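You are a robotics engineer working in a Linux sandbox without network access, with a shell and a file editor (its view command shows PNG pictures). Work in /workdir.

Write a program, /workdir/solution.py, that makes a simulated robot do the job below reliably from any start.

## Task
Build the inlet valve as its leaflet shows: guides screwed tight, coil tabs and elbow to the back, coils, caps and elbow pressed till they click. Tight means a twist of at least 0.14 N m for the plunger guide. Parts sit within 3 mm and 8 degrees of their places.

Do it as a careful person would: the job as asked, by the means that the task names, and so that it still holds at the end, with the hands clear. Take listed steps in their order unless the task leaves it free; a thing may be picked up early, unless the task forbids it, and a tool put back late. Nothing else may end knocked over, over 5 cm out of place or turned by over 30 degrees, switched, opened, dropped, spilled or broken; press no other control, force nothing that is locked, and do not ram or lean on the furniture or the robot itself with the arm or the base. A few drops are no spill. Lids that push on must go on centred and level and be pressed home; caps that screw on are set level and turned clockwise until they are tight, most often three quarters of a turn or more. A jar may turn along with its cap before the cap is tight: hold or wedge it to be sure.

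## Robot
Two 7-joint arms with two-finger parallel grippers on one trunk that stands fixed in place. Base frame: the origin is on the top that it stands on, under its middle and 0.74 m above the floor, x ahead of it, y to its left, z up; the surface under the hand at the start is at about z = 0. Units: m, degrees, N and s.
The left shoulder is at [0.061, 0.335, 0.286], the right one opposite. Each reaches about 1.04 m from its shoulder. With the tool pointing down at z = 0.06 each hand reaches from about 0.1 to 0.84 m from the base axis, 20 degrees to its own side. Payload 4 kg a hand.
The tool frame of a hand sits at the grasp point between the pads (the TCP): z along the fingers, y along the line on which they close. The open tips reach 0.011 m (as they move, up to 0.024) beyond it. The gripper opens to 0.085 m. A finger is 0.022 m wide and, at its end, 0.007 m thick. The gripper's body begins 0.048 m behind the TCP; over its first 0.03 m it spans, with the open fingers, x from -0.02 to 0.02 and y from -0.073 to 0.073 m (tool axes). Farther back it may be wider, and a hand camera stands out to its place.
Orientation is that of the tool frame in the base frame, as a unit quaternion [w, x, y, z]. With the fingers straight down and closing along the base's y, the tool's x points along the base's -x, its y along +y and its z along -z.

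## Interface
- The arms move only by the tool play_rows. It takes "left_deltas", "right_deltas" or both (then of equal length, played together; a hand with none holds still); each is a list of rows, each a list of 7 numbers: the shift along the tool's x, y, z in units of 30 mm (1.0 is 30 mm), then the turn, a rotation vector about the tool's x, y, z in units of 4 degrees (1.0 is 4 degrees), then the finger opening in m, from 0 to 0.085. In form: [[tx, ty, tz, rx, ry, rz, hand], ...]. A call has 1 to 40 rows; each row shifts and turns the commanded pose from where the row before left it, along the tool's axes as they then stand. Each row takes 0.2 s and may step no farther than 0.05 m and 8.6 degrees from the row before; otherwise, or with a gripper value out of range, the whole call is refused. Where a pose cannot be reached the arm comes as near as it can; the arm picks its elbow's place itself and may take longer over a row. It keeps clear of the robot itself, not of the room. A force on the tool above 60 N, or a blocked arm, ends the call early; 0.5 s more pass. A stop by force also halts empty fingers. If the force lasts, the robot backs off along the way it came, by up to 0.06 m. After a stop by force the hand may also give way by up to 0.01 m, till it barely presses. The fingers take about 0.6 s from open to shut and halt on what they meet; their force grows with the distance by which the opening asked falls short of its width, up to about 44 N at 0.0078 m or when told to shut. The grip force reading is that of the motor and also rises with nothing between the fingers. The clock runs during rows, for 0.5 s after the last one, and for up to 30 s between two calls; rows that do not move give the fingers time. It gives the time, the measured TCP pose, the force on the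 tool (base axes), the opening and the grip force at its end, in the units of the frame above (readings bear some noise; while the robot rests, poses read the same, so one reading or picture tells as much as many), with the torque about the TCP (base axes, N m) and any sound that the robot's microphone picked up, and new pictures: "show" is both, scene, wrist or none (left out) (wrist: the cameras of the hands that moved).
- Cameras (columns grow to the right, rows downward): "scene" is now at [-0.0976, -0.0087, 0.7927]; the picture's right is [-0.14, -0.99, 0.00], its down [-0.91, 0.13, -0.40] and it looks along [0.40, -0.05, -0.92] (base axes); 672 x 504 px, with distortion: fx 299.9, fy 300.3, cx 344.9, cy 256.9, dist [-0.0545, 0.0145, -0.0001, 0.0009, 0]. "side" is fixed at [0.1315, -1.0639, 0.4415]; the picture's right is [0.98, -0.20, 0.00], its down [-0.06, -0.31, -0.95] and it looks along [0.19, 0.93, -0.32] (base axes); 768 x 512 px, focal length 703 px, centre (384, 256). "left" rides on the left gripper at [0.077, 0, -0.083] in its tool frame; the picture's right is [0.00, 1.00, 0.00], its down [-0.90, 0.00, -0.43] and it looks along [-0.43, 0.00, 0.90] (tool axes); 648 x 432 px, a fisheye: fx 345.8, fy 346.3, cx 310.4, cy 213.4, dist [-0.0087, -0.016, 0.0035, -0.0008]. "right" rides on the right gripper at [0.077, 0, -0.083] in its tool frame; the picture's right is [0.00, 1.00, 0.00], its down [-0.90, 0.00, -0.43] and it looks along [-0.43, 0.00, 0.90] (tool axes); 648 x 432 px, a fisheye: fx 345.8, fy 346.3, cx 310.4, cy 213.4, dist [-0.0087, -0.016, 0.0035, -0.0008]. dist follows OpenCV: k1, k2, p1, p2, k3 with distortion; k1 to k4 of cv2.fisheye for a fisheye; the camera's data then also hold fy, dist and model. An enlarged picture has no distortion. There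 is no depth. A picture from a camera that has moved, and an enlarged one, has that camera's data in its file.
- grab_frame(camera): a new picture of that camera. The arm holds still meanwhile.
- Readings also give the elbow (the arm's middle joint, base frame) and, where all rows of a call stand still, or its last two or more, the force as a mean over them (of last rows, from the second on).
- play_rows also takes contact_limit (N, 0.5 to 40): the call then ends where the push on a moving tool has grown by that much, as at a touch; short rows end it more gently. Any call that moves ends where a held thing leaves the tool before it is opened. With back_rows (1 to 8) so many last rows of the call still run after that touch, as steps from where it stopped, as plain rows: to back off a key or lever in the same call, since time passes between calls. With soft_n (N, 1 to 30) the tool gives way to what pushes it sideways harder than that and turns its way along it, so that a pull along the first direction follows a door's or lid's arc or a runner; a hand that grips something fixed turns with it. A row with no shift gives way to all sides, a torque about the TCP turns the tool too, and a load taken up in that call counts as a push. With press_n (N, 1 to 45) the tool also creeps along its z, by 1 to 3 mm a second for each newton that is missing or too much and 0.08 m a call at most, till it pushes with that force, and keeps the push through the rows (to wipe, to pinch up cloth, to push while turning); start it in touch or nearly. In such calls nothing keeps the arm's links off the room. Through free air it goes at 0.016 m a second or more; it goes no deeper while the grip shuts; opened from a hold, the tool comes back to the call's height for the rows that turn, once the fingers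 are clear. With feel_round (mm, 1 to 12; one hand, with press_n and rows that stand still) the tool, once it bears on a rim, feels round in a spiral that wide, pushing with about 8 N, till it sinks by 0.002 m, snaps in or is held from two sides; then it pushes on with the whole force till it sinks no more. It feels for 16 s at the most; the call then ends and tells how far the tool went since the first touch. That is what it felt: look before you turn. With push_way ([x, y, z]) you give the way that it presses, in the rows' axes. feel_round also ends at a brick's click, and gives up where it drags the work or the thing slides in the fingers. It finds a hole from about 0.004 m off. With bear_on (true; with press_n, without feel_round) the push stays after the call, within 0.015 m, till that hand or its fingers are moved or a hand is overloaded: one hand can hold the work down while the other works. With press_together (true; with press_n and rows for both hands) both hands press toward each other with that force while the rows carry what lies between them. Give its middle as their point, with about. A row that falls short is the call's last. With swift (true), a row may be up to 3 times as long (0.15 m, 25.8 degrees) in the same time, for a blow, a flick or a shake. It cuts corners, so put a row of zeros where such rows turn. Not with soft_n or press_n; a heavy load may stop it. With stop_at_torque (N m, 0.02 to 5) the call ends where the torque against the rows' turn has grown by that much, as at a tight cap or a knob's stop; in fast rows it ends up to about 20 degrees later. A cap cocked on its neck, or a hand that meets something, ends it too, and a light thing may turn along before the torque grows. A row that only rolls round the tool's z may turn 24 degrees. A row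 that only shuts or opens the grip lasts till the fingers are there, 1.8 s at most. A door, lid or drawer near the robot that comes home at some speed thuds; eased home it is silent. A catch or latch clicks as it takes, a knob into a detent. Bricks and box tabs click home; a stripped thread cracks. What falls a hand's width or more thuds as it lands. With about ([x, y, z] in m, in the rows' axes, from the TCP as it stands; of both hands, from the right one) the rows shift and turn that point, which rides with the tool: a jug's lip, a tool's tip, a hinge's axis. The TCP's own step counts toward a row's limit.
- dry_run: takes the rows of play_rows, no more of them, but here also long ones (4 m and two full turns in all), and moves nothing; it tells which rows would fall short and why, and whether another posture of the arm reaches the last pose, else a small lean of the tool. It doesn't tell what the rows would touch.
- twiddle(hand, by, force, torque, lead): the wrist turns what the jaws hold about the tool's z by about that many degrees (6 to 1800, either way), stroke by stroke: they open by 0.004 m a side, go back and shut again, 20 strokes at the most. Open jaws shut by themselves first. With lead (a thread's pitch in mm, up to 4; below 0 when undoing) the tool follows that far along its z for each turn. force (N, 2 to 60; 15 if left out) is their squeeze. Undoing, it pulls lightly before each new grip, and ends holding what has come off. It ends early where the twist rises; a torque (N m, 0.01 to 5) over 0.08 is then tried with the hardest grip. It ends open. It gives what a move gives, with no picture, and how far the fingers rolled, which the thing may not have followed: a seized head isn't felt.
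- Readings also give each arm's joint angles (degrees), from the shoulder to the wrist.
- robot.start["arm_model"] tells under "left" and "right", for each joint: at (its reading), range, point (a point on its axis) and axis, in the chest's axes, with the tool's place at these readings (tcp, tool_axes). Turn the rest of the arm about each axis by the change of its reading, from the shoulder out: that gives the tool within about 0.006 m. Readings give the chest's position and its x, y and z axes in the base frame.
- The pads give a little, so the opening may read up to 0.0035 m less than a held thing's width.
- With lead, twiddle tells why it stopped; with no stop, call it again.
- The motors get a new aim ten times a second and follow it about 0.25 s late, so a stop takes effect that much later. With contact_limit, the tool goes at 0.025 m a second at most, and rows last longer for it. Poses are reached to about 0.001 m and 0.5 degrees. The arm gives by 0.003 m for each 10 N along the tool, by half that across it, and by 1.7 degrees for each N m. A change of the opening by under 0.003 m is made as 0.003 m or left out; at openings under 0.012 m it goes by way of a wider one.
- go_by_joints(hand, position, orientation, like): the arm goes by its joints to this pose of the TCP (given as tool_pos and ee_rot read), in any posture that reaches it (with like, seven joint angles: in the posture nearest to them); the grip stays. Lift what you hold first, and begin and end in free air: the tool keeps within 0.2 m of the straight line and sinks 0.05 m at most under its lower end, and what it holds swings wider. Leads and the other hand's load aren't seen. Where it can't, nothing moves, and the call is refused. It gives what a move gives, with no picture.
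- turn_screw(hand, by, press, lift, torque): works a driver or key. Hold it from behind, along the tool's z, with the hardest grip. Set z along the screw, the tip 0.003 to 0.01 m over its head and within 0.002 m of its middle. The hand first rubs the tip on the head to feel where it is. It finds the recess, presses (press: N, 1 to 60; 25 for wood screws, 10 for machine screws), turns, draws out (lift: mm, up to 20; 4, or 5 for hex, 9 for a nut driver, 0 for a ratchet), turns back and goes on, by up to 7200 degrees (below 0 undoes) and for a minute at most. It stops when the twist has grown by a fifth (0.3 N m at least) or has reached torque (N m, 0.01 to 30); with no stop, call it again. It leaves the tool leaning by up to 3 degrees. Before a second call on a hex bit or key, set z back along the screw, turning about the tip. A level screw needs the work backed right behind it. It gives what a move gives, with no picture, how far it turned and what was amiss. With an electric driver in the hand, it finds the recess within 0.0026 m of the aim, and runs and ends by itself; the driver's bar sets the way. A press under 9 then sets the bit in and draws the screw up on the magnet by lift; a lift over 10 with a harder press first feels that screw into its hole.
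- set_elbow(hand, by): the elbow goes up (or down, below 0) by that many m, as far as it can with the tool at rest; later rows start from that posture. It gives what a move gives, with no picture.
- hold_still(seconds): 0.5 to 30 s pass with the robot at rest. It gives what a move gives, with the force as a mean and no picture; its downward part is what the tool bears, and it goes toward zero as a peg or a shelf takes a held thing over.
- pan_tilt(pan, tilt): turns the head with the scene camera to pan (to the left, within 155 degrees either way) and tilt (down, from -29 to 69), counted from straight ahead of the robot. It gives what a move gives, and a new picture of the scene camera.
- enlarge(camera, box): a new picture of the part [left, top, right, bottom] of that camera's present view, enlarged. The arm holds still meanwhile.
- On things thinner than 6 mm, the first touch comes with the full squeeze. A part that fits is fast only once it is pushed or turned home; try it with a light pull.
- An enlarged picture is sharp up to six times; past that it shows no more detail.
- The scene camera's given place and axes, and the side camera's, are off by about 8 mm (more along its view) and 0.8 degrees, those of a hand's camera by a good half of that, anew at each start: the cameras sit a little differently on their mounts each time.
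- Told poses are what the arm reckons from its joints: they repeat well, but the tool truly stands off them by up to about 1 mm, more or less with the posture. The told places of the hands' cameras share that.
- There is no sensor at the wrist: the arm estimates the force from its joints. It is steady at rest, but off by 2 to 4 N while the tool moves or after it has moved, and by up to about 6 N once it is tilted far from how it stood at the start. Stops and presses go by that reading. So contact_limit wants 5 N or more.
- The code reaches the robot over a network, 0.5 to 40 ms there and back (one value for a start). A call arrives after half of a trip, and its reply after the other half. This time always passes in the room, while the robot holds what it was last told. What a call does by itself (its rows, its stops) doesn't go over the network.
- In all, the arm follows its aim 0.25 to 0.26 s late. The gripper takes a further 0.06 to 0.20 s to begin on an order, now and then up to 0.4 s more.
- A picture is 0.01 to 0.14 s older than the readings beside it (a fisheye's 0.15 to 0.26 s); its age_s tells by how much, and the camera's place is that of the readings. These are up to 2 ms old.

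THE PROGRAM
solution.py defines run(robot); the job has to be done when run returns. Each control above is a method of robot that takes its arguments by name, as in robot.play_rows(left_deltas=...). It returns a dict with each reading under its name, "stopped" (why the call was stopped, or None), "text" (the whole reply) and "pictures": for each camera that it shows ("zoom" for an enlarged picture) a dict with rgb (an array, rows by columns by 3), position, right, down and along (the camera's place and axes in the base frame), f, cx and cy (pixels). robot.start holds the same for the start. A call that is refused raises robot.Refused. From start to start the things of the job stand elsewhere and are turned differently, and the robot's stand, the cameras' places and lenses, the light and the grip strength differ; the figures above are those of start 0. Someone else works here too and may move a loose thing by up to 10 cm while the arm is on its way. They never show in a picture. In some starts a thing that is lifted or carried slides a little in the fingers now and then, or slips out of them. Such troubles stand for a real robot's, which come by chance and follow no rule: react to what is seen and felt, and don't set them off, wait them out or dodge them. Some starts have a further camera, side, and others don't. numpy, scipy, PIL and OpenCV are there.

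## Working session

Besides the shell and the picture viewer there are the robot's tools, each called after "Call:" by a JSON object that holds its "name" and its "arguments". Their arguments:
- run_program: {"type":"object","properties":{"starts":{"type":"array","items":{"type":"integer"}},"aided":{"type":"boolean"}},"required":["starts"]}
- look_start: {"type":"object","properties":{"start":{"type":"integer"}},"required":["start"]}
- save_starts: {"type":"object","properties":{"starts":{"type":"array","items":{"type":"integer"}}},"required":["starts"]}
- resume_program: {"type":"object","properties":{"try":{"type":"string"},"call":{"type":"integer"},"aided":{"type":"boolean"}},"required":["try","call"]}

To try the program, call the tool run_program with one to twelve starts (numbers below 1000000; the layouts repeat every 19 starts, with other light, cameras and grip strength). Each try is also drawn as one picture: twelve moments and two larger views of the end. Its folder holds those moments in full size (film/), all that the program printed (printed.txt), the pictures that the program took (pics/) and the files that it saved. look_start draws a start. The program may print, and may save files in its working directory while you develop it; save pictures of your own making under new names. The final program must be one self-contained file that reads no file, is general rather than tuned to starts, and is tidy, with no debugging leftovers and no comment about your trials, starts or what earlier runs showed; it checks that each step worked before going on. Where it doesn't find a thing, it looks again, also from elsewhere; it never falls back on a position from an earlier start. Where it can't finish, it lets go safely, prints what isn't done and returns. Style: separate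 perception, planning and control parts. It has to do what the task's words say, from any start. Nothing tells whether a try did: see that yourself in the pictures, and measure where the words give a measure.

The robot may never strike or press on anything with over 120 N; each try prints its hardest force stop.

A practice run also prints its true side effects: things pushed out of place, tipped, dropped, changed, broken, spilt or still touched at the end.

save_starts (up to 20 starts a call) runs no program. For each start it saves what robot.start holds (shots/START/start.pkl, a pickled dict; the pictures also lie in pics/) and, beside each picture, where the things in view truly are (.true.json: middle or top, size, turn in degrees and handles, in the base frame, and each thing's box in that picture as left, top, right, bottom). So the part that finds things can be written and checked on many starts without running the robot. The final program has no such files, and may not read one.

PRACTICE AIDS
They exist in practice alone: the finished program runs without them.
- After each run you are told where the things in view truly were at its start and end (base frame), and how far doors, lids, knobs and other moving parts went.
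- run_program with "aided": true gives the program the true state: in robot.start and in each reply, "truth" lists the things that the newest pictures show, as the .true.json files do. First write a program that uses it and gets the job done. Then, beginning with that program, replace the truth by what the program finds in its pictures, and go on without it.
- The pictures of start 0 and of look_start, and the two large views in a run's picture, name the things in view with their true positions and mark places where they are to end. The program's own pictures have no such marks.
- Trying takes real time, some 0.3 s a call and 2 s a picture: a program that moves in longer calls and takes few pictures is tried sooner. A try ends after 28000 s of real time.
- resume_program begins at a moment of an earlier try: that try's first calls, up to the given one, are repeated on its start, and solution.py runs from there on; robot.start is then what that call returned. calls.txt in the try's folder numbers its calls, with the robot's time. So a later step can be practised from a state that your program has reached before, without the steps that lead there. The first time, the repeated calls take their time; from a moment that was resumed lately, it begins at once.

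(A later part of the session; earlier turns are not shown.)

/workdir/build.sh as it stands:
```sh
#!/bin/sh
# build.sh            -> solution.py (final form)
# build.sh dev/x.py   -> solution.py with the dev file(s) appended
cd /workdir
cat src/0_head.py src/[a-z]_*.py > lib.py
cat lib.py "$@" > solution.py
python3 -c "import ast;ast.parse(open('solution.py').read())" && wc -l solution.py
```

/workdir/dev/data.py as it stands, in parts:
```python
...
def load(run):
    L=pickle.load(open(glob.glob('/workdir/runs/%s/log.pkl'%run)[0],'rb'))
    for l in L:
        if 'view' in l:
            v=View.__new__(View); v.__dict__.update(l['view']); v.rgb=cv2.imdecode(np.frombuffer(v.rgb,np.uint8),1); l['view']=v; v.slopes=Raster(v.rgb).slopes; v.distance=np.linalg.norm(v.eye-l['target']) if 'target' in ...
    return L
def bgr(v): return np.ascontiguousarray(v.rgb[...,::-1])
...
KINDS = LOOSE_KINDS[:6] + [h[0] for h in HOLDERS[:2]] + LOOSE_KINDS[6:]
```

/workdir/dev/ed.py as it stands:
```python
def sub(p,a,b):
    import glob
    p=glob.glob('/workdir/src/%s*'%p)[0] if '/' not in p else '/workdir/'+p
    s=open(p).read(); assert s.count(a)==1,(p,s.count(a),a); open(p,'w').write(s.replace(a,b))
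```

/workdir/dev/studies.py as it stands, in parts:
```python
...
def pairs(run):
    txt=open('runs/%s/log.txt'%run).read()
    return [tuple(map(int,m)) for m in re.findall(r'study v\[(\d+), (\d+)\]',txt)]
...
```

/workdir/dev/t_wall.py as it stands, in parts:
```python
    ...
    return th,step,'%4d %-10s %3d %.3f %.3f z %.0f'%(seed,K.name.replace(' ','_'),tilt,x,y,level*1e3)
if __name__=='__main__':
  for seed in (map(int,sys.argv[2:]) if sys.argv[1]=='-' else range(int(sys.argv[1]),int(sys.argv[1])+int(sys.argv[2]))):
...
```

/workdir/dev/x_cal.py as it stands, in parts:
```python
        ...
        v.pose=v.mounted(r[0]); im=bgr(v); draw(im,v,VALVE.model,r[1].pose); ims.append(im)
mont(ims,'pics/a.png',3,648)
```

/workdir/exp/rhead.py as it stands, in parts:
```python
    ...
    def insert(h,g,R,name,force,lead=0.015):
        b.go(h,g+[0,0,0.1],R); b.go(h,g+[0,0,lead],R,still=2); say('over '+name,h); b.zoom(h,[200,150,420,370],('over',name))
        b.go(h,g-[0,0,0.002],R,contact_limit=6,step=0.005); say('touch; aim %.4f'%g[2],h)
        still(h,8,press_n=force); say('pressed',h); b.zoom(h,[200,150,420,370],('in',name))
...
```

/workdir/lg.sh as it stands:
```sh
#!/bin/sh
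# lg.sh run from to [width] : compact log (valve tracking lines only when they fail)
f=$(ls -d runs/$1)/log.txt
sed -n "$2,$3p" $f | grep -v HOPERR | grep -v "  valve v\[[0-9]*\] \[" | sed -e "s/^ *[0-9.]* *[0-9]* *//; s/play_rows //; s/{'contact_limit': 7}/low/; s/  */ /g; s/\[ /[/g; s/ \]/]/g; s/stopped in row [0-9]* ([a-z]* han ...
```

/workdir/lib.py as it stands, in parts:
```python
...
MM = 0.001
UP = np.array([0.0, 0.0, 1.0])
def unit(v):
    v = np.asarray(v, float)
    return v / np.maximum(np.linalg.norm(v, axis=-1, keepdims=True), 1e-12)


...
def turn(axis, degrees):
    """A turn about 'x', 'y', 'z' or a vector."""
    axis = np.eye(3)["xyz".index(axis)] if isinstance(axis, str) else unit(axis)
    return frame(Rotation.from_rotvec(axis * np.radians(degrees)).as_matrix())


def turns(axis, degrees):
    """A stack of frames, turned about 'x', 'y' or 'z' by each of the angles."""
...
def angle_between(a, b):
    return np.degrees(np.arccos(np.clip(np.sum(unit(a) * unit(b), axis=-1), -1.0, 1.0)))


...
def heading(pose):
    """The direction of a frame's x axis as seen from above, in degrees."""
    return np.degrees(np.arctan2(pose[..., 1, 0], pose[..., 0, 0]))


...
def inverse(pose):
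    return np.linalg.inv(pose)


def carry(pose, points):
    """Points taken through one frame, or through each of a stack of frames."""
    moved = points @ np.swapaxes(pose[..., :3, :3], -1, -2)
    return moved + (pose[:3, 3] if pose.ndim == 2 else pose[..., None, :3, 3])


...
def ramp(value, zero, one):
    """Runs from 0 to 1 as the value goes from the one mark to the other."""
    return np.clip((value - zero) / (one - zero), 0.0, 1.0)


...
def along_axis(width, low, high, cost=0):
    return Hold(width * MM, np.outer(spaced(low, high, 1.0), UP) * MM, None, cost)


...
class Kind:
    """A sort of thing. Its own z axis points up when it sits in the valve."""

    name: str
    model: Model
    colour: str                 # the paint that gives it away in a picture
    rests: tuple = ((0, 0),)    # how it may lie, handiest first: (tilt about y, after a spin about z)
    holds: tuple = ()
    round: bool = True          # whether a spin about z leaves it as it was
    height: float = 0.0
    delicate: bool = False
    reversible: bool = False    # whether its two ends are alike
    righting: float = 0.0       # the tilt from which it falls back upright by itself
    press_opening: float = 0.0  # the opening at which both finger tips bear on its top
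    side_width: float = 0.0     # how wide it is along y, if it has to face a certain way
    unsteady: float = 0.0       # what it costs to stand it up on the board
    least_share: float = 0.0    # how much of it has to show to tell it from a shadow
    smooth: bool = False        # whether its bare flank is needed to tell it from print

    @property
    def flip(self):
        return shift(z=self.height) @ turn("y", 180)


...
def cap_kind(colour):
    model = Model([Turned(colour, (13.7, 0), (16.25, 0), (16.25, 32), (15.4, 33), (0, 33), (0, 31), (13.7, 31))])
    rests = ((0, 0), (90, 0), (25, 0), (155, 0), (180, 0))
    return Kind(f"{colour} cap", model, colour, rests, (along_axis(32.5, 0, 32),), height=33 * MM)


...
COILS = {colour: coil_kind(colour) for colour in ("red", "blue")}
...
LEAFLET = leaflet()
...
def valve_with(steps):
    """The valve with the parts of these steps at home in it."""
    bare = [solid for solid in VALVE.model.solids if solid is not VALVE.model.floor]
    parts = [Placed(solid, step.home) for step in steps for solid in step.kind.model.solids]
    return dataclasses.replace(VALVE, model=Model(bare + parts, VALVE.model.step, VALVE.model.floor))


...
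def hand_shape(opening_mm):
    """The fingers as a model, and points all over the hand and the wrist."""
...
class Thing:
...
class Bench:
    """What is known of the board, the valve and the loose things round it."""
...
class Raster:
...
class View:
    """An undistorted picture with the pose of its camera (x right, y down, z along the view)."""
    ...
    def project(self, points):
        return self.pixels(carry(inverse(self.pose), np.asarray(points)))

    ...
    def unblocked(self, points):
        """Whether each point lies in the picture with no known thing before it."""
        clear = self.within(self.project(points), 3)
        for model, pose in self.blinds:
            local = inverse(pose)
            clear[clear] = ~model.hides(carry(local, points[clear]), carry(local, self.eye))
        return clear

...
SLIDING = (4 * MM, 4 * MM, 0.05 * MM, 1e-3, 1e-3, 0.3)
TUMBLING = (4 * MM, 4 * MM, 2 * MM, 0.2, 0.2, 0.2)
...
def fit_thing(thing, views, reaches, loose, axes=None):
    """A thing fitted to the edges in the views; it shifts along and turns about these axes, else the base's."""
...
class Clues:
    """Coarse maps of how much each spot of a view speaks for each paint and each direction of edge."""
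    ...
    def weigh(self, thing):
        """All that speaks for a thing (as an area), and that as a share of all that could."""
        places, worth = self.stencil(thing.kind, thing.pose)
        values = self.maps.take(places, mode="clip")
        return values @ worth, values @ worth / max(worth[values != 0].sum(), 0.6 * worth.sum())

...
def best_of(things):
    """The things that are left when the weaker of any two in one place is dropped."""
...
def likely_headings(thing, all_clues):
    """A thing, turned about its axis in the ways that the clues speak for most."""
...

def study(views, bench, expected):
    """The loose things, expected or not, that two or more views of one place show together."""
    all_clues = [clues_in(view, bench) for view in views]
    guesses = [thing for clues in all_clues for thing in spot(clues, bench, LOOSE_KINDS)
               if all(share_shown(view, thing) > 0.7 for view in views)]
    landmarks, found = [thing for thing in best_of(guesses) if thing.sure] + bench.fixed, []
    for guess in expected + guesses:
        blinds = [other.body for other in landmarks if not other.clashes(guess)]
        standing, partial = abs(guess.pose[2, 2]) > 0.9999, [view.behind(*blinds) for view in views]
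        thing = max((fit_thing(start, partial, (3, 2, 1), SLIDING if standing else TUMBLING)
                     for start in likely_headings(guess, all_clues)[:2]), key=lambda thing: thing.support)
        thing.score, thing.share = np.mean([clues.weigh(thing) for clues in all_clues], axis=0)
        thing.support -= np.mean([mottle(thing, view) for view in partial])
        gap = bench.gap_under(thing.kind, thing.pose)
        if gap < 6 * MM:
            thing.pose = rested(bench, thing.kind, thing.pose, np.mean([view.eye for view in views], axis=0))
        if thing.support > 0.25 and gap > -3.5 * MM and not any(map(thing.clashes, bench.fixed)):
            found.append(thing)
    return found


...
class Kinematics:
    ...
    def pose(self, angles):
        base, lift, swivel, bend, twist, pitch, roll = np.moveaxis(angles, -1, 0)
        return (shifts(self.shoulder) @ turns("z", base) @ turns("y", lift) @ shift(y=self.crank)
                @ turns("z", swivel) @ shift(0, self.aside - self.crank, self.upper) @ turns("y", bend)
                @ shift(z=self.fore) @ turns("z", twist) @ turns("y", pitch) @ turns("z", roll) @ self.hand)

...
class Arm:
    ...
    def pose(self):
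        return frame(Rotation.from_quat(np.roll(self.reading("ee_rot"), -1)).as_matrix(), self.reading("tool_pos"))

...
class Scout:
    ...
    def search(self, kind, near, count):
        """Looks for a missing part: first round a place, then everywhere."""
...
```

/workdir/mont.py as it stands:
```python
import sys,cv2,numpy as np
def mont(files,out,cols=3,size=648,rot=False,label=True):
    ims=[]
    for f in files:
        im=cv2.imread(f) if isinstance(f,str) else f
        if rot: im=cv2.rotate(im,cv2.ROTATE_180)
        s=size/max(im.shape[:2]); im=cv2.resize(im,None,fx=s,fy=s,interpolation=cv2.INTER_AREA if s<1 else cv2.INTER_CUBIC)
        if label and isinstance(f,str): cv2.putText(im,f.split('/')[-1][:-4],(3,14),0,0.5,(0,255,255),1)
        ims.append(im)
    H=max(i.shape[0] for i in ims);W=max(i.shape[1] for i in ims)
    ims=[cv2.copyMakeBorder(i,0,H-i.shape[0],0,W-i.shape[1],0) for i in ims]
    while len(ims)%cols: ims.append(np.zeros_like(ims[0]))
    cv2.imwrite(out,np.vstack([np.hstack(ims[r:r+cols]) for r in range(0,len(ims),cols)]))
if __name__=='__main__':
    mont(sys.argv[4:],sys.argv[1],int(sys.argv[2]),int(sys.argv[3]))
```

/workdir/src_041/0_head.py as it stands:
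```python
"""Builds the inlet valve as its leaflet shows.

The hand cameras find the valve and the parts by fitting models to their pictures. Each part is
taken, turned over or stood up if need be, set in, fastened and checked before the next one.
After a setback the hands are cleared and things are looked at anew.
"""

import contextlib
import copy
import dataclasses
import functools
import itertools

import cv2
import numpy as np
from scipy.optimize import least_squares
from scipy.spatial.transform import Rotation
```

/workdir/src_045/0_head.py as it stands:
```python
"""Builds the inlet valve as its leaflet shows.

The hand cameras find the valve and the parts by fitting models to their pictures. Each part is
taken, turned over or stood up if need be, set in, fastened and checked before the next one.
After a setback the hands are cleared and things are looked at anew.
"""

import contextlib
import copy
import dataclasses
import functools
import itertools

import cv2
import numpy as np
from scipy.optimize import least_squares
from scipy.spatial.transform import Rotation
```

```bash
cd /workdir && cat dev/rec.py | sed -n 20,100p; ls -d runs/0{3,4}*/log.pkl | wc -l; nproc; free -g | head -2
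```

```text
    owner.__setitem__(name, new) if isinstance(owner, dict) else setattr(owner, name, new)
def on_call(r, arm, control, **k):
    NOW['t'] = r.get('t', NOW['t']); NOW['n'] += 1; NOW['truth'] = r.get('truth', NOW['truth'])
    opts = {a: b for a, b in k.items() if a not in ('left_deltas', 'right_deltas', 'hand', 'push_way', 'box', 'camera', 'position', 'orientation', 'like')}
    if abs(arm.angles[2]) > 35 and abs(arm.angles[1]) > 15 and opts: say('  SWIVEL', arm.side, control, arm.angles.round(), mm(arm.reading('elbow')))
    if control == 'go_by_joints' and not r.get('stopped') and not r.get('heard'):
        e = arm.reading("joint angles") - k['like']
        if np.abs(e).max() > 10 and abs(k['like'][1]) > 8: say('  HOPERR', arm.side, e.round(), np.round(k['like']))
        return
    if control == 'dry_run':
        NOW['n'] -= 0
        if r.get(arm.side + ' hand would fall short'): say('  dry', str(r.get(arm.side + ' hand would fall short')).split('(row')[-1][:28], 'J')
    elif control == 'set_elbow': pass
    elif opts or r.get('stopped') or r.get('heard') or control == 'go_by_joints':
        say('  #%d' % NOW['n'], arm.side[0], control, opts, mm(arm.pose[:3, 3]), 'F', arm.reading('ft_force'), 'Tz', arm.reading('wrist_torque')[2], 'w', mm(arm.reading('width')), 'g', arm.reading('grasp_force'), 'STOP ' + r['stopped'][:70] if r.get('stopped') else '', 'HEARD %s' % r['heard'] if r.get('heard') else '', 'rolled %s' % r['fingers rolled'] if 'fingers rolled' in r else '')
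def on_picture(view, arm, bench, target, radius):
    v = dict(view.__dict__); v['rgb'] = cv2.imencode('.jpg', np.ascontiguousarray(view.rgb), [1, 95, cv2.IMWRITE_JPEG_SAMPLING_FACTOR, 0x111111])[1].tobytes(); v['blinds'] = []; del v['slopes']
    view.index = len(LOG)
    LOG.append(dict(side=arm.side, view=v, truth=arm.readings.get('truth'), gap=arm.gap, target=target, board=bench.board, valve=bench.valve and bench.valve.pose, t=NOW['t'], fitted=[LEAFLET.index(s) for s in NOW['job'].scout.fitted], load=arm.load and (KINDS.index(arm.load.kind), arm.load.pose), fits=[]))
def mark(views, *things):
    for v in views: LOG[v.index]['fits'] += [(KINDS.index(t.kind), t.pose) for t in things if t]
    return 'v%s' % [v.index for v in views]
def true_near(t):
    T = [x for x in NOW['truth'] or [] if t.kind.name.split()[-1] in x['name'] and x['name'] != 'plunger guide' * (t.kind is PLUNGER)]
    x = min(T, key=lambda x: np.linalg.norm(t.middle - x['centre']), default=None)
    return '' if x is None else 'TRUE %s tilt %s yaw %s' % (mm(x['centre']), x['tilt'], x['yaw'])
G = globals()
wrap(Arm, 'call', on_call); wrap(Arm, 'picture', on_picture)
wrap(Arm, 'grip', lambda r, arm, o: say('  grip', mm(o), '->', mm(r), 'g', arm.reading('grasp_force'), 'F', arm.reading('ft_force'), 'Tz', arm.reading('wrist_torque')[2], 'dT %.2f' % (NOW['tz'] - arm.reading('wrist_torque')[2])), lambda arm, o: NOW.update(tz=arm.reading('wrist_torque')[2]))
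wrap(Job, 'run', before=lambda job: NOW.update(job=job))
wrap(Job, 'do', before=lambda job, a, step: say('=== DO', step, 'attempt', a, 'call', NOW['n'], 'MB', resource.getrusage(0).ru_maxrss // 1000))
def on_setback(e, m):
    say('!!! SETBACK', m, 'call', NOW['n'])
    b = NOW['job'].scout.bench
    if b: STATES.append(dict(m=m, n=NOW['n'], board=b.board, valve=b.valve and b.valve.pose, fitted=[LEAFLET.index(s) for s in NOW['job'].scout.fitted], loose=[(KINDS.index(t.kind), t.pose) for t in b.loose], readings={k: v for k, v in NOW['job'].scout.arms[0].readings.items() if k != 'pictures'}, goal=NOW.get('goal'), arms=[(a.opening, a.held_width, a.load and (KINDS.index(a.load.kind), a.load.pose)) for a in NOW['job'].scout.arms]))
STATES = []
wrap(Setback, '__init__', before=on_setback)
wrap(Arm, 'travel', before=lambda arm, b, g, *a: NOW.update(goal=(arm.side, g)))
wrap(G, 'calibrate', lambda r, views, v: say('calibrate', r and mv(np.eye(4), r[0]), r and tell(r[1])))
wrap(G, 'study', lambda r, views, b, e: say('study', mark(views, *best_of(r)), '; '.join(tell(t) for t in best_of(r))))
wrap(G, 'glimpse', lambda r, view, b: mark([view], *r))
wrap(Scout, 'take_stock', lambda r, s, v: say('stock', 'wanting', {k.name: s.wanting(k) for k in LOOSE_KINDS if s.wanting(k)}))
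wrap(G, 'plan_next', lambda p, *a: say('plan', p and '%s final %s lean %.0f/%.0f open %s/%s cost %.1f goal %s grip %s' % (p.arm.side, p.final, lean(p.thing.pose @ p.grip), lean(p.goal @ p.grip), mm(p.opening), mm(p.release), p.cost, mm(p.goal[:3, 3]), mm(p.grip[:3, 3])), p and true_near(p.thing)))
def true_off(t, R):
    T = [x for x in NOW['truth'] or [] if t.kind.name.split()[-1] in x['name'] and x['name'] != 'plunger guide' * (t.kind is PLUNGER)]
    p = t.kind.model.skin(2 * MM)[0]; c = carry(t.pose, (p.min(0) + p.max(0)) / 2)
    x = min(T, key=lambda x: np.linalg.norm(c - x['centre']), default=None)
    return '' if x is None else 'true-it %s tilt %s/%.0f' % (mm((x['centre'] - c) @ R), x['tilt'], t.tilt)
wrap(G, 'follow_valve', lambda r, v, view: say('  valve', mark([view]), r and mv(v.pose, r.pose)[[0, 1, 2, 5]], r and round(r.support, 2)))
wrap(G, 'follow_load', lambda r, l, view: say('  load', mark([view], r and Thing(r.kind, view.tool @ r.pose)), r and mm(r.middle - l.middle), r and round(apart(l.pose, r.pose)[1]), r and round(r.support, 2), true_off(Thing(l.kind, view.tool @ (r or l).pose), view.tool[:3, :3])))
wrap(Misfit, 'engaged', lambda r, m, s: say('  engaged', r, mm([m.across, m.height]), np.round([m.tilt, m.turned], 1)))
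wrap(Scout, 'review', lambda m, *a: m and say('  misfit', mm([m.across, m.height]), np.round([m.tilt, m.turned], 1)))
wrap(G, 'seated_part', lambda r, s, v, o, views: say('  seated', mark(views, r), tell(r), true_near(r or Thing(s.kind, v.pose @ s.home))))
wrap(G, 'seems_gone', lambda r, s, *a: r and say('  DOUBT', s))
wrap(G, 'fit_thing', lambda r, t, views, reaches, loose, *a: reaches == (3, 2, 1) and loose is SLIDING and len(views) == 1 and say('  hoverfit', mark(views, r), mm(r.middle - t.middle), round(r.support, 2), 'was', round(t.support, 2)))
wrap(Arm, 'lower', lambda r, arm, goal, *a: say('  lower', mv(goal, arm.pose)))
real_run = run
def run(robot):
    try: real_run(robot)
    except Exception: say(traceback.format_exc()); print("EXC")
    finally: say('END', [(t['name'][-9:], t['centre'], t['tilt'], t['yaw']) for t in NOW['truth'] or []]); pickle.dump(LOG, open('log.pkl', 'wb')); pickle.dump(STATES, open('states.pkl', 'wb')); pickle.dump(ELB, open('elb.pkl', 'wb'))
61
2
               total        used        free      shared  buff/cache   available
Mem:               3           0           3           0           0           3
```

```bash
cd /workdir && cat > dev/t_caps.py <<'E'
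"""collects the studies of caps -> dev/caps.pkl"""
import sys,re; sys.path.insert(0,'dev')
from data import *
out=[]
for d in sorted(glob.glob('runs/03[0-9]_*/log.pkl')+glob.glob('runs/04[0-9]_*/log.pkl')):
    run=d.split('/')[1]; pairs=[]
    for line in open('runs/%s/log.txt'%run):
        m=re.search(r'study v\[(\d+), (\d+)\].* cap@',line)
        if m: pairs.append((int(m[1]),int(m[2])))
    if not pairs: continue
    L=pickle.load(open(d,'rb'))
    for a,b in pairs:
        for k,p in L[a]['fits']:
            if 'cap' in KINDS[k].name: out.append(dict(run=run,idx=(a,b),k=k,pose=p,ls=[L[a],L[b]]))
pickle.dump(out,open('dev/caps.pkl','wb')); print(len(out))
E
time python3 dev/t_caps.py
cat > dev/t_caps2.py <<'E'
import sys; sys.path.insert(0,'dev')
from data import *
def mk(l):
    v=View.__new__(View); v.__dict__.update(l['view']); v.rgb=cv2.imdecode(np.frombuffer(v.rgb,np.uint8),1); v.slopes=Raster(v.rgb).slopes; v.distance=np.linalg.norm(v.eye-l['target']); v.blinds=[(hand_shape(round(l.get('gap',.085)/MM))[0],v.tool)]; return v
def feat(th,v):
    eye=carry(inverse(th.pose),v.eye); top=eye[2]>16*MM; z=th.kind.height*top
    c=abs(unit(eye-(0,0,z))[2])*((eye[2]>z)==top)
    pts=(np.linspace(0,14.8,30)[:,None,None]*MM*turns('z',range(0,360,15))[:,:3,0]+(0,0,z))
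    P=carry(th.pose,pts); px=v.project(P).astype(np.float32)
    ok=v.unblocked(P.reshape(-1,3)).mean()
    t=cv2.remap(cv2.GaussianBlur(np.log(v.rgb.max(-1).astype(np.float32)+15),(0,0),1),px,None,cv2.INTER_LINEAR)
    return top,c,ok,np.median(np.ptp(t[22:],axis=0)),np.percentile(np.ptp(t[22:],axis=0),75),t.std(),np.median(np.ptp(t,axis=0))
if __name__=='__main__':
    D=pickle.load(open('dev/caps.pkl','rb')); R=[]
    for d in D:
        th=Thing(KINDS[d['k']],d['pose'])
        for l,i in zip(d['ls'],d['idx']):
            v=mk(l); f=feat(th,v); c=v.project(th.middle).astype(int); r=int(v.focal*.028/np.linalg.norm(v.eye-th.middle))
            im=cv2.getRectSubPix(bgr(v),(2*r,2*r),tuple(map(float,c))); im=cv2.resize(im,(118,118))
            R.append((f,im,d['run'],i))
    R=[r for r in R if r[0][1]>.15 and r[0][2]>.9]; R.sort(key=lambda r:r[0][3]); print(len(R))
    print(np.round([r[0][3] for r in R],2))
    ims=[]
    for f,im,run,i in R[-176:]:
        cv2.putText(im,'%s %.2f c%.1f'%('C' if f[0] else 'O',f[3],f[1]),(1,11),0,.42,(0,255,0),1); cv2.putText(im,'%.2f %.2f %.2f'%f[4:],(1,114),0,.42,(0,255,255),1); ims.append(im)
    mont(ims,'pics/a.png',16,118)
E
time python3 dev/t_caps2.py
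```

```text
216
405
[0.01 0.01 0.01 0.01 0.01 0.01 0.01 0.01 0.01 0.01 0.01 0.01 0.01 0.01 0.01 0.01 0.01 0.01 0.01 0.01 0.01 0.01 0.01 0.01 0.02 0.02 0.02 0.02 0.02 0.02 0.02 0.02 0.02
 0.02 0.02 0.02 0.02 0.02 0.02 0.02 0.02 0.02 0.02 0.02 0.02 0.02 0.02 0.02 0.02 0.02 0.02 0.02 0.02 0.02 0.02 0.02 0.02 0.02 0.02 0.02 0.02 0.02 0.02 0.02 0.02 0.02
 0.02 0.02 0.02 0.02 0.02 0.02 0.02 0.02 0.02 0.02 0.02 0.02 0.02 0.02 0.02 0.02 0.02 0.02 0.02 0.02 0.02 0.02 0.02 0.02 0.02 0.02 0.02 0.02 0.02 0.02 0.02 0.02 0.02
 0.02 0.02 0.02 0.02 0.02 0.02 0.02 0.02 0.02 0.02 0.02 0.02 0.02 0.02 0.02 0.02 0.02 0.02 0.02 0.02 0.02 0.02 0.02 0.02 0.02 0.02 0.02 0.02 0.02 0.02 0.02 0.02 0.02
 0.02 0.02 0.02 0.02 0.02 0.02 0.02 0.02 0.02 0.02 0.02 0.02 0.02 0.02 0.02 0.02 0.02 0.02 0.02 0.02 0.02 0.02 0.02 0.02 0.02 0.02 0.02 0.02 0.02 0.02 0.02 0.02 0.02
 0.02 0.02 0.02 0.02 0.02 0.02 0.02 0.02 0.02 0.02 0.02 0.02 0.02 0.02 0.02 0.02 0.02 0.02 0.02 0.03 0.03 0.03 0.03 0.03 0.03 0.03 0.03 0.03 0.03 0.03 0.03 0.03 0.03
 0.03 0.03 0.03 0.03 0.03 0.03 0.03 0.03 0.03 0.03 0.03 0.03 0.03 0.03 0.03 0.03 0.03 0.03 0.03 0.03 0.03 0.03 0.03 0.03 0.03 0.03 0.03 0.03 0.03 0.03 0.03 0.03 0.03
 0.03 0.03 0.03 0.03 0.03 0.03 0.03 0.03 0.03 0.03 0.03 0.03 0.03 0.03 0.03 0.03 0.03 0.03 0.03 0.03 0.03 0.03 0.03 0.03 0.03 0.03 0.03 0.03 0.03 0.03 0.03 0.03 0.03
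 0.03 0.03 0.03 0.03 0.03 0.03 0.03 0.03 0.03 0.03 0.03 0.03 0.03 0.03 0.03 0.03 0.03 0.04 0.04 0.04 0.04 0.04 0.04 0.04 0.04 0.04 0.04 0.04 0.04 0.04 0.04 0.04 0.04
 0.04 0.04 0.04 0.04 0.04 0.04 0.04 0.04 0.04 0.04 0.04 0.04 0.04 0.04 0.04 0.05 0.05 0.05 0.05 0.05 0.05 0.05 0.05 0.05 0.05 0.05 0.05 0.05 0.05 0.05 0.05 0.06 0.06
 0.06 0.06 0.07 0.07 0.08 0.09 0.1  0.12 0.13 0.15 0.22 0.22 0.23 0.23 0.25 0.29 0.29 0.31 0.35 0.38 0.4  0.42 0.42 0.44 0.46 0.46 0.46 0.47 0.48 0.5  0.51 0.53 0.55
 0.55 0.56 0.56 0.57 0.59 0.61 0.61 0.62 0.63 0.63 0.63 0.64 0.66 0.66 0.67 0.67 0.68 0.69 0.7  0.72 0.74 0.74 0.75 0.77 0.79 0.82 0.89 0.91 0.92 0.92 0.92 0.97 0.98
 1.   1.07 1.07 1.09 1.14 1.2  1.26 1.3  1.35]
real	0m4.014s
user	0m1.129s
sys	0m0.754s

real	0m7.242s
user	0m7.303s
sys	0m0.108s
```

View /workdir/pics/a.png

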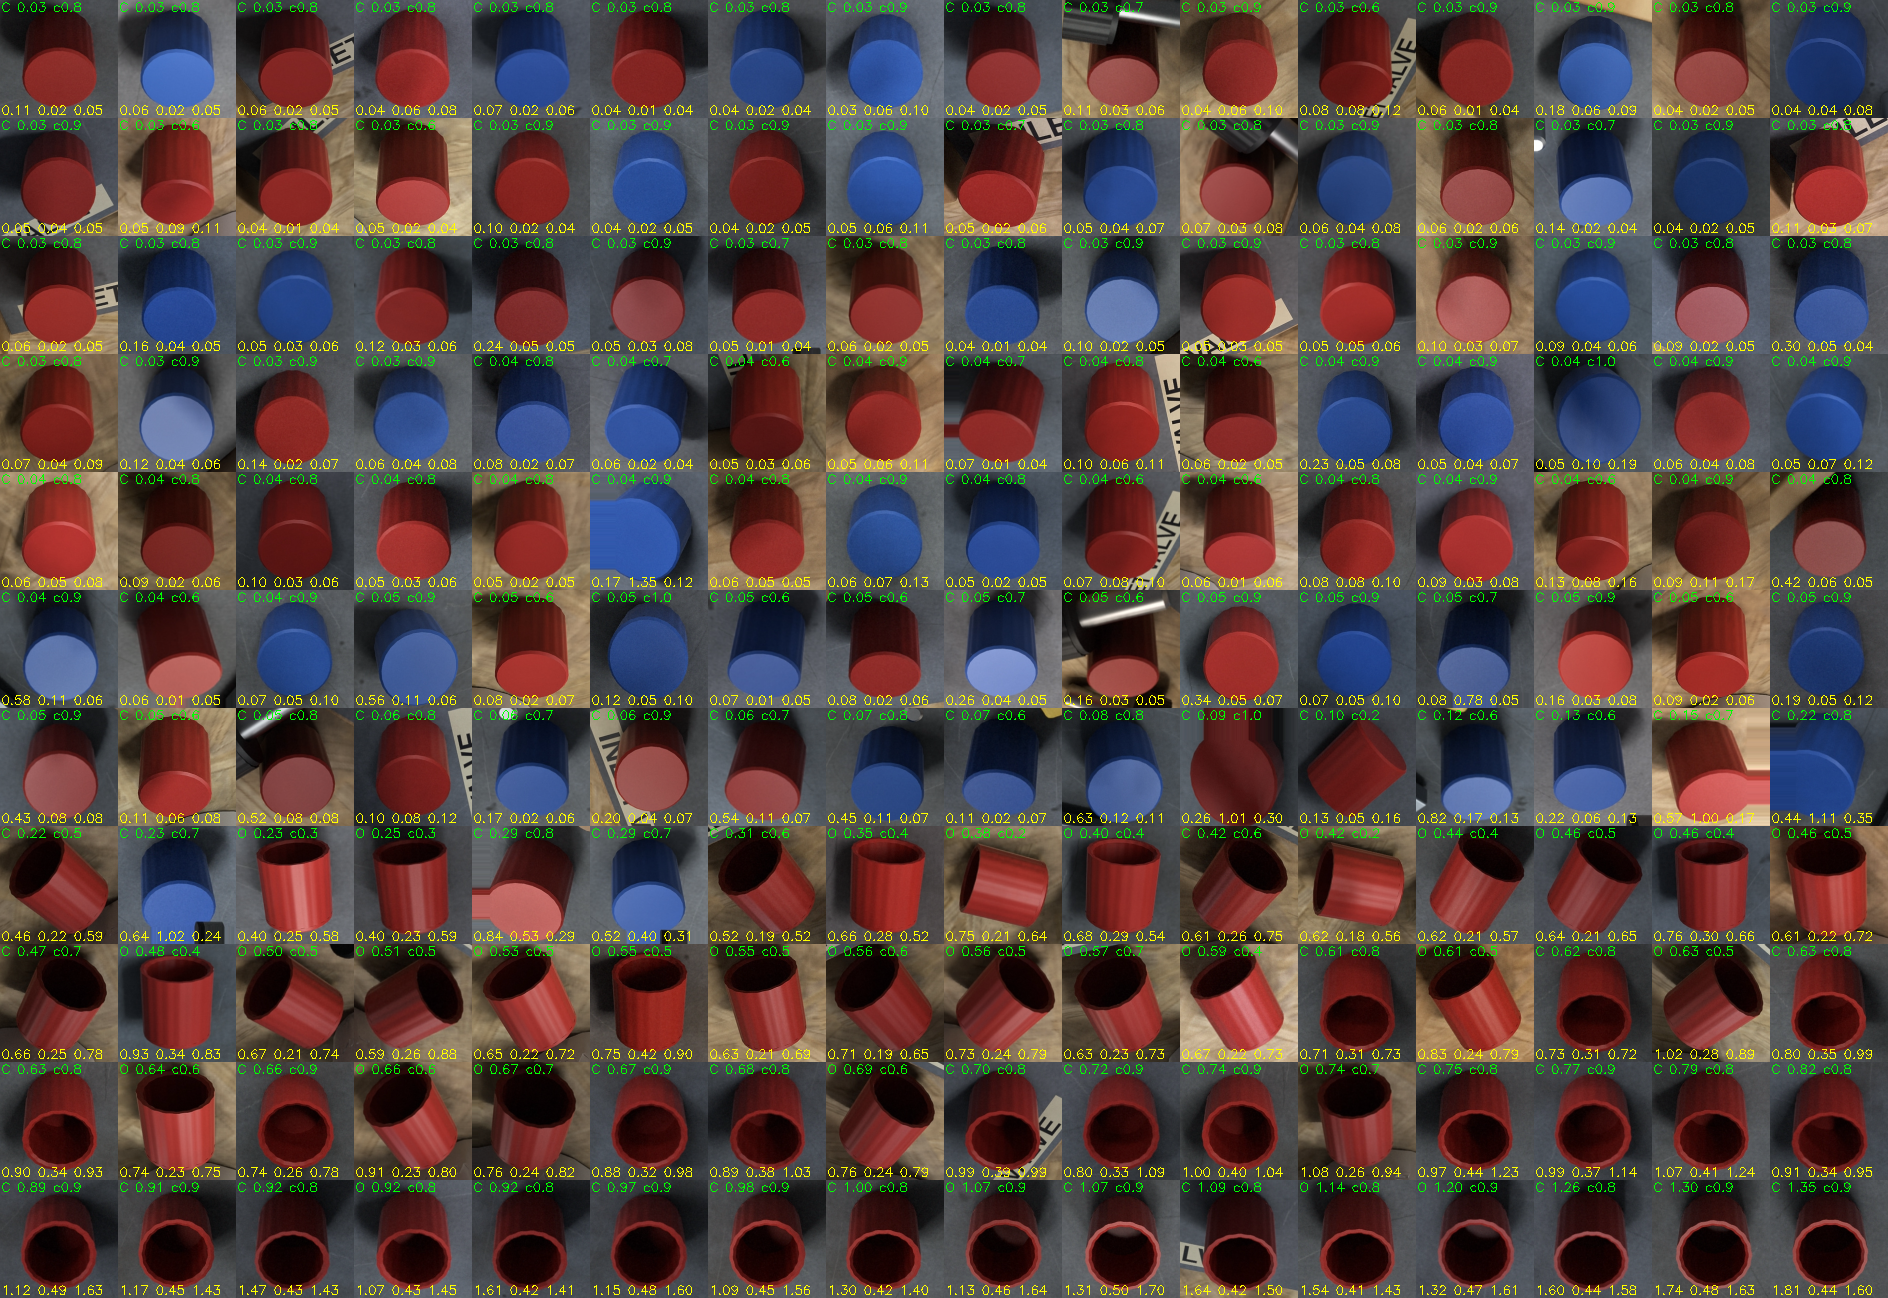

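```bash
cd /workdir && python3 - <<'E'
import sys; sys.path.insert(0,'dev')
from ed import sub
sub('b_cat', '''    smooth: bool = False        # whether its bare flank is needed to tell it from print
''', '''    smooth: bool = False        # whether its bare flank is needed to tell it from print
    mouth: float = 0.0          # the radius of its open end, if the shut one has the same outline
''')
sub('b_cat', '''(along_axis(32.5, 0, 32),), height=33 * MM)''', '''(along_axis(32.5, 0, 32),), height=33 * MM, mouth=14.8 * MM)''')
sub('d_stud', '''def study(views, bench, expected):''', '''def end_for_end(thing, views):
    """Whether a cup lies the other way round than thought: its shut end is even in tone, its mouth is not."""
    spokes = np.linspace(0, thing.kind.mouth, 30)[:, None] * turns("z", range(0, 360, 15))[:, None, :3, 0]
    votes = 0.0
    for view, (end, sign) in itertools.product(views, ((0 * UP, -1), (thing.kind.height * UP, 1))):
        facing = sign * unit(carry(inverse(thing.pose), view.eye) - end)[2]
        points = carry(thing.pose, spokes + end)
        points = points[view.unblocked(points.reshape(-1, 3)).reshape(len(spokes), -1).all(1)]
        if facing > 0.15 and len(points) > 6:
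            tones = cv2.GaussianBlur(np.log(view.rgb.max(-1).astype(np.float32) + 15), (0, 0), 1)
            along = cv2.remap(tones, view.project(points).astype(np.float32), None, cv2.INTER_LINEAR)
            votes += sign * facing * (ramp(np.median(np.ptp(along, axis=1)), 0.1, 0.55) - 0.5)
    return votes > 0


def study(views, bench, expected):''')
sub('d_stud', '''        thing = max((fit_thing(start, partial, (3, 2, 1), SLIDING if standing else TUMBLING)
                     for start in likely_headings(guess, all_clues)[:2]), key=lambda thing: thing.support)
''', '''        fit = functools.partial(fit_thing, views=partial, reaches=(3, 2, 1), loose=SLIDING if standing else TUMBLING)
        thing = max(map(fit, likely_headings(guess, all_clues)[:2]), key=lambda thing: thing.support)
        if thing.kind.mouth and end_for_end(thing, partial):
            thing = fit(Thing(thing.kind, thing.pose @ thing.kind.flip))
''')
sub('dev/rec.py', '''lambda r, t, views, reaches, loose, *a:''', '''lambda r, t, views, reaches, loose, *a:''')
E
sed -n 13,19p dev/rec.py; sh build.sh; awk 'length>120' lib.py
sed -e "s/ cap@/ coil@/; s/'cap' in/'coil' in/; s/caps.pkl/coils.pkl/" dev/t_caps.py > dev/t_coils.py; python3 dev/t_coils.py
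cat > dev/t_caps3.py <<'E'
import sys; sys.path.insert(0,'dev')
from t_caps2 import *
D=pickle.load(open('dev/caps.pkl','rb')); ims=[]
for d in D:
    th=Thing(KINDS[d['k']],d['pose']); vs=[mk(l) for l in d['ls']]
    a,b=end_for_end(th,vs),end_for_end(Thing(th.kind,th.pose@th.kind.flip),vs)
    if a or not b:
        l=d['ls'][0]; bench=Bench(l['board'],Thing(valve_with(tuple(LEAFLET[k] for k in l['fitted'])),l['valve']))
        r=[t for t in best_of(study(vs,bench,[th])) if t.kind is th.kind]
        print(d['run'],d['idx'],a,b,'tilt %.0f hd %.0f ->'%(th.tilt,heading(th.pose)),[(round(t.tilt),round(heading(t.pose)),round(t.support,2),round(t.share,2),t.borne_out) for t in r],flush=True)
E
cat > dev/t_coils2.py <<'E'
import sys; sys.path.insert(0,'dev')
from t_caps2 import *
D=pickle.load(open('dev/coils.pkl','rb')); R=[]
for d in D:
    th=Thing(KINDS[d['k']],d['pose']); vs=[mk(l) for l in d['ls']]
    if th.tilt<1 and len(R)%3: R.append(None); continue
    cl=[Clues(v) for v in vs]; out=[]
    for p in (th.pose, th.pose@th.kind.flip@turn('z',180)):
        t=fit_thing(Thing(th.kind,p),vs,(3,2,1),SLIDING if th.tilt<1 else TUMBLING); t.score,t.share=np.mean([c.weigh(t) for c in cl],axis=0); out.append(t)
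    R.append((round(out[0].score*out[0].support/(out[1].score*out[1].support),2),round(th.tilt),round(out[0].support,2),round(out[1].support,2),d['run'],d['idx']))
R=sorted(r for r in R if r); print(len(R)); print(*R[:10],sep='\n'); print([r[:2] for r in R if r[1]>1])
E
(time python3 dev/t_caps3.py) > /tmp/c3.txt 2>&1 & (time python3 dev/t_coils2.py) > /tmp/c4.txt 2>&1; wait; cat /tmp/c3.txt /tmp/c4.txt
```

```text
def wrap(owner, name, after=None, before=None):
    old = owner[name] if isinstance(owner, dict) else getattr(owner, name)
    def new(*a, **k):
        if before: before(*a, **k)
        r = old(*a, **k)
        if after: after(r, *a, **k)
        return r
2705 solution.py
261
033_start125 (46, 47) False False tilt 90 hd -180 -> [(90, -180, np.float64(0.7), np.float32(0.63), np.True_)]
045_start333 (135, 136) True False tilt 91 hd 177 -> [(89, -1, np.float64(0.65), np.float32(0.57), np.True_)]
045_start333 (139, 140) True False tilt 0 hd 80 -> [(180, -100, np.float64(0.49), np.float32(0.65), np.True_)]
045_start333 (152, 153) True False tilt 0 hd -0 -> [(180, 180, np.float64(0.49), np.float32(0.62), np.True_)]
045_start333 (165, 166) True False tilt 0 hd 0 -> [(180, -180, np.float64(0.64), np.float32(0.63), np.True_)]
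045_start333 (178, 179) True False tilt 0 hd -0 -> [(180, 180, np.float64(0.45), np.float32(0.63), np.True_)]
045_start333 (191, 192) True False tilt 0 hd 0 -> [(180, 180, np.float64(0.48), np.float32(0.62), np.True_)]
045_start333 (204, 205) True False tilt 0 hd -0 -> [(180, 180, np.float64(0.38), np.float32(0.61), np.True_)]
045_start334 (136, 137) True False tilt 91 hd -177 -> [(89, -180, np.float64(0.63), np.float32(0.62), np.True_)]
045_start334 (140, 141) True False tilt 0 hd 0 -> [(180, 180, np.float64(0.56), np.float32(0.64), np.True_)]
045_start334 (153, 154) True False tilt 0 hd -0 -> [(180, -180, np.float64(0.61), np.float32(0.64), np.True_)]
045_start334 (166, 167) True False tilt 0 hd -0 -> [(180, -180, np.float64(0.49), np.float32(0.59), np.True_)]
045_start334 (179, 180) True False tilt 0 hd -0 -> [(180, 180, np.float64(0.51), np.float32(0.62), np.True_)]
045_start334 (192, 193) True False tilt 0 hd -0 -> [(180, -180, np.float64(0.58), np.float32(0.65), np.True_)]
045_start334 (205, 206) True False tilt 0 hd -0 -> [(180, 180, np.float64(0.53), np.float32(0.65), np.True_)]
045_start334 (218, 219) True False tilt 0 hd 0 -> [(180, -180, np.float64(0.5), np.float32(0.65), np.True_)]

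real	0m31.112s
user	0m30.394s
sys	0m0.315s
116
(np.float64(0.99), 44, np.float64(0.49), np.float64(0.48), '033_start112', (94, 95))
(np.float64(1.02), 44, np.float64(0.47), np.float64(0.46), '033_start112', (88, 89))
(np.float64(1.02), 90, np.float64(0.39), np.float64(0.41), '036_start319', (117, 118))
(np.float64(1.03), 44, np.float64(0.6), np.float64(0.58), '033_start112', (92, 93))
(np.float64(1.05), 44, np.float64(0.41), np.float64(0.4), '033_start112', (92, 93))
(np.float64(1.07), 43, np.float64(0.69), np.float64(0.64), '036_start321', (89, 90))
(np.float64(1.07), 44, np.float64(0.34), np.float64(0.31), '033_start112', (94, 95))
(np.float64(1.08), 90, np.float64(0.51), np.float64(0.51), '034_start129', (149, 150))
(np.float64(1.1), 43, np.float64(0.58), np.float64(0.53), '033_start112', (86, 87))
(np.float64(1.11), 43, np.float64(0.66), np.float64(0.6), '033_start112', (90, 91))
[(np.float64(0.99), 44), (np.float64(1.02), 44), (np.float64(1.02), 90), (np.float64(1.03), 44), (np.float64(1.05), 44), (np.float64(1.07), 43), (np.float64(1.07), 44), (np.float64(1.08), 90), (np.float64(1.1), 43), (np.float64(1.11), 43), (np.float64(1.12), 43), (np.float64(1.12), 43), (np.float64(1.13), 90), (np.float64(1.13), 90), (np.float64(1.19), 43), (np.float64(1.2), 44), (np.float64(1.23), 90), (np.float64(1.34), 90), (np.float64(1.38), 90), (np.float64(1.38), 90), (np.float64(1.39), 90), (np.float64(1.46), 89), (np.float64(1.46), 90), (np.float64(1.46), 90), (np.float64(1.47), 90), (np.float64(1.51), 90), (np.float64(1.51), 90), (np.float64(1.55), 90), (np.float64(1.6), 90), (np.float64(1.62), 90), (np.float64(1.64), 90), (np.float64(1.64), 90), (np.float64(1.65), 90), (np.float64(1.66), 90), (np.float64(1.7), 90), (np.float64(1.72), 90), (np.float64(1.79), 89), (np.float64(1.82),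 91), (np.float64(1.83), 90), (np.float64(1.87), 90), (np.float64(1.92), 90), (np.float64(1.98), 90)]

real	0m26.552s
user	0m26.207s
sys	0m0.292s
```

```bash
cd /workdir && python3 - <<'E'
import sys; sys.path.insert(0,'dev')
from ed import sub
sub('d_stud', '''    for guess in expected + guesses:
''', '''    guesses = expected + guesses
    guesses += [Thing(thing.kind, thing.pose @ thing.kind.flip) for thing in guesses if thing.kind in COILS.values()]
    for guess in guesses:
''')
sub('dev/rec.py', '''lambda r, t, views, reaches, loose, *a: reaches == (3, 2, 1)''', '''lambda r, t, views, reaches, loose, *a: reaches == (3, 2, 1) ''')
E
sh build.sh; awk 'length>120' lib.py
cat > dev/t_coils3.py <<'E'
import sys; sys.path.insert(0,'dev')
from t_caps2 import *
D=pickle.load(open('dev/coils.pkl','rb')); part=int(sys.argv[1]); n=0; M=[]
D=[d for i,d in enumerate(D) if Thing(KINDS[d['k']],d['pose']).tilt>1 or i%8==0][part::2]
for d in D:
    th=Thing(KINDS[d['k']],d['pose']); vs=[mk(l) for l in d['ls']]
    l=d['ls'][0]; bench=Bench(l['board'],Thing(valve_with(tuple(LEAFLET[k] for k in l['fitted'])),l['valve']))
    all_=[t for t in study(vs,bench,[th]) if t.kind is th.kind and t.borne_out]; r=best_of(all_)
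    if not r: print(d['run'],d['idx'],'none',round(th.tilt)); continue
    a=angle_between(r[0].pose[:3,2],th.pose[:3,2]); o=[t.merit for t in all_ if t.pose[:3,2]@r[0].pose[:3,2]<0]
    if th.tilt<1 and o: M.append(round(float(r[0].merit/max(o)/1.2),2))
    if a>10: print(d['run'],d['idx'],'changed by',round(a),'tilt',round(th.tilt),round(r[0].tilt),round(r[0].support,2),flush=True)
print(len(D),sorted(M))
E
(time python3 dev/t_coils3.py 0) > /tmp/c3.txt 2>&1 & (time python3 dev/t_coils3.py 1) > /tmp/c4.txt 2>&1; wait; cat /tmp/c3.txt /tmp/c4.txt
```

```text
2707 solution.py
033_start112 (86, 87) changed by 180 tilt 43 137 0.57
36 [1.33, 1.36, 1.38, 1.44, 1.48, 1.49, 1.51, 1.63, 1.65, 1.69, 1.73]

real	1m5.693s
user	1m4.806s
sys	0m0.164s
35 [1.09, 1.28, 1.31, 1.36, 1.4, 1.41, 1.49, 1.55, 1.57, 1.6, 1.68, 1.72]

real	1m2.834s
user	1m2.179s
sys	0m0.195s
```

```bash
cd /workdir && for r in 334 336 337 338 339; do echo "--- $r"; n=$(grep -n "SETBACK" runs/045_start$r/log.txt | grep -v "go_by_joints was ref\|does not go in" | head -1 | cut -d: -f1); ./lg.sh 045_start$r $((n-5)) $((n+6)) 190; done; grep -c "go_by_joints was ref" runs/045*/log.txt
```

```text
--- 334
=== DO guide (red seat) attempt 0 call 299 MB 411
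study v[63, 64] guide@[140.9 -21.5 13.8] tilt 106 hd 165 sup 0.52 sh 0.28
plan left final False lean 31/75 open 29.1/29.1 cost 4.5 goal [441.2 -170.8 11.] grip [-20.3 -0.2 44.9] 
grip 29.1 -> 29.5 g 0.0 F [-1.5 -0.7 -0.5] Tz -0.19 dT 0.01
hoverfit v[65] [-1.3 0.6 0.] 0.09 was 0.52
!!! SETBACK the guide is not where it was call 309
=== DO guide (red seat) attempt 1 call 310 MB 411
study v[66, 67] guide@[125.1 69.3 13.9] tilt 106 hd -75 sup 0.55 sh 0.31; guide@[102.6 18.4 13.9] tilt 106 hd 165 sup 0.51 sh 0.18
plan right final False lean 4/4 open 29.1/29.1 cost 7.9 goal [435.5 -14.9 32.7] grip [-17.6 0.2 35.2] 
grip 29.1 -> 29.2 g 0.0 F [-0.8 -1.2 1.1] Tz -0.07 dT 0.01
hoverfit v[68] [0.5 1 0.] 0.58 was 0.55
#328 r low [122.6 80.4 29.1] F [0.2 1.7 0.9] Tz 0.09 w 29.2 g 0.0 
--- 336
=== DO screen (blue inlet) attempt 0 call 719 MB 398
study v[121, 122] screen@[305.8 -320.5 21.] sup 0.49 sh 0.35
plan left final True lean 0/0 open 31.0/31.0 cost 2.6 goal [239.3 -14.2 45.6] grip [0 0 34.7] 
grip 31.0 -> 31.3 g 0.1 F [1.8 -0.3 -1.1] Tz 0.15 dT 0.01
hoverfit v[123] [0.7 2.1 0.] 0.18 was 0.49
!!! SETBACK the screen is not where it was call 737
=== DO screen (blue inlet) attempt 1 call 738 MB 398
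study v[124, 125] screen@[306.6 -263.5 21.] sup 0.65 sh 0.40
plan left final True lean 0/0 open 31.0/31.0 cost 1.9 goal [239.3 -14.2 45.6] grip [0 0 34.7] 
grip 31.0 -> 31.3 g 0.0 F [1.6 0.9 1.2] Tz -0.07 dT 0.00
hoverfit v[126] [0.2 2.1 -0.] 0.81 was 0.65
#762 l low [307.1 -262 45.3] F [1.8 1.1 2.8] Tz 0.14 w 31.3 g 0.0 
--- 337
hoverfit v[82] [-0.4 -0.1 0.] 0.79 was 0.6
#420 r low [155.4 -32.9 32.] F [2.8 0.4 0.1] Tz 0.09 w 52.0 g 0.0 
lower [0.4 -0.4 0 0.3 -0.3 0.1]
grip 26.4 -> 35.1 g 36.7 F [1.8 1.2 0.5] Tz 0.21 dT -0.12
#422 r {} [155.2 -32.9 75.5] F [2 -0.1 -1.1] Tz 0.03 w 26.0 g 0.1 STOP the held thing left the tool; the comma 
!!! SETBACK the guide did not come up call 422
grip 51.4 -> 52.0 g 0.0 F [2.3 0 -0.8] Tz 0.0 dT -0.01
=== DO guide (blue seat) attempt 1 call 433 MB 426
stock wanting {}
study v[85, 86] guide@[167.5 -38.4 14.1] tilt 105 hd -90 sup 0.44 sh 0.28
plan right final False lean 0/1 open 51.4/51.4 cost 9.0 goal [201.3 141 32.8] grip [-16 -0.5 5.2] 
grip 51.4 -> 52.0 g 0.2 F [2 0.7 0.6] Tz 0.14 dT 0.02
--- 338
hoverfit v[40] [0.6 -0.3 0.] 0.76 was 0.69
#210 r low [287.7 -384.7 45.] F [0.9 -0.4 0.] Tz 0.1 w 30.0 g 0.0 
lower [-0.6 -0.1 -0.4 0.1 0.3 0.1]
grip 8.3 -> 13.5 g 23.9 F [0.8 -0.5 0.1] Tz 0.09 dT 0.01
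#215 r go_by_joints {} [330.6 -305.2 148.6] F [0.6 -1.2 0.3] Tz 0.18 w 7.9 g 0.0 STOP stopped (right hand): the held thing left the tool; the commanded pose HEARD thud 
!!! SETBACK the right arm was stopped on its way: stopped (right hand): the held thing left the tool; the commanded pose is now the measured one call 215
grip 29.8 -> 30.0 g 0.1 F [0.4 0.1 0.3] Tz 0.12 dT -0.01
=== DO diaphragm (red seat) attempt 1 call 220 MB 434
seated v[41, 42] None 
study v[43, 44] diaphragm@[200.7 116.3 18.5] sup 0.50 sh 0.48
--- 339
=== DO red coil (red seat) attempt 0 call 586 MB 426
study v[98, 99] red coil@[237.7 -304.1 27.] tilt 0 hd 28 sup 0.48 sh 0.49
plan left final True lean 0/0 open 42.0/48.0 cost 1.0 goal [288.1 53.2 70.] grip [0 0 30.9] 
grip 42.0 -> 42.2 g 0.1 F [0.8 -0.4 0.] Tz 0.11 dT 0.01
hoverfit v[100] [-0.1 0.3 0.] 0.07 was 0.48
!!! SETBACK the red coil is not where it was call 599
=== DO red coil (red seat) attempt 1 call 600 MB 426
study v[101, 102] red coil@[272.2 -264.5 27.] tilt 0 hd 32 sup 0.66 sh 0.48
plan left final True lean 0/0 open 48.0/48.0 cost 1.3 goal [288.1 53.2 70.] grip [0 0 30.9] 
grip 48.0 -> 47.9 g 0.0 F [0.8 -0.8 1.3] Tz -0.1 dT 0.01
hoverfit v[103] [-1.8 1.9 -0.] 0.81 was 0.66
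#619 l low [263.7 -267 41.6] F [0.6 0.3 2.5] Tz 0.04 w 47.9 g 0.0 
runs/045_start333/log.txt:1
runs/045_start334/log.txt:0
runs/045_start335/log.txt:0
runs/045_start336/log.txt:0
runs/045_start337/log.txt:0
runs/045_start338/log.txt:0
runs/045_start339/log.txt:0
runs/045_start340/log.txt:0
```

```bash
cd /workdir && rm -rf src_046 && cp -r src src_046 && sh build.sh dev/rec.py && python3 -c "import ast;ast.parse(open('solution.py').read())"; grep -n "hoverfit" dev/rec.py | cut -c1-160; grep -n "fit_thing" lib.py | grep partial
```

```text
2787 solution.py
74:wrap(G, 'fit_thing', lambda r, t, views, reaches, loose, *a: reaches == (3, 2, 1)  and loose is SLIDING and len(views) == 1 and say('  hoverfit', mark(views,
1304:        fit = functools.partial(fit_thing, views=partial, reaches=(3, 2, 1), loose=SLIDING if standing else TUMBLING)
1405:        part = max((fit_thing(start, partial, (2.5, 1.5, 1), SEATED) for start in starts), key=lambda fit: fit.support)
```

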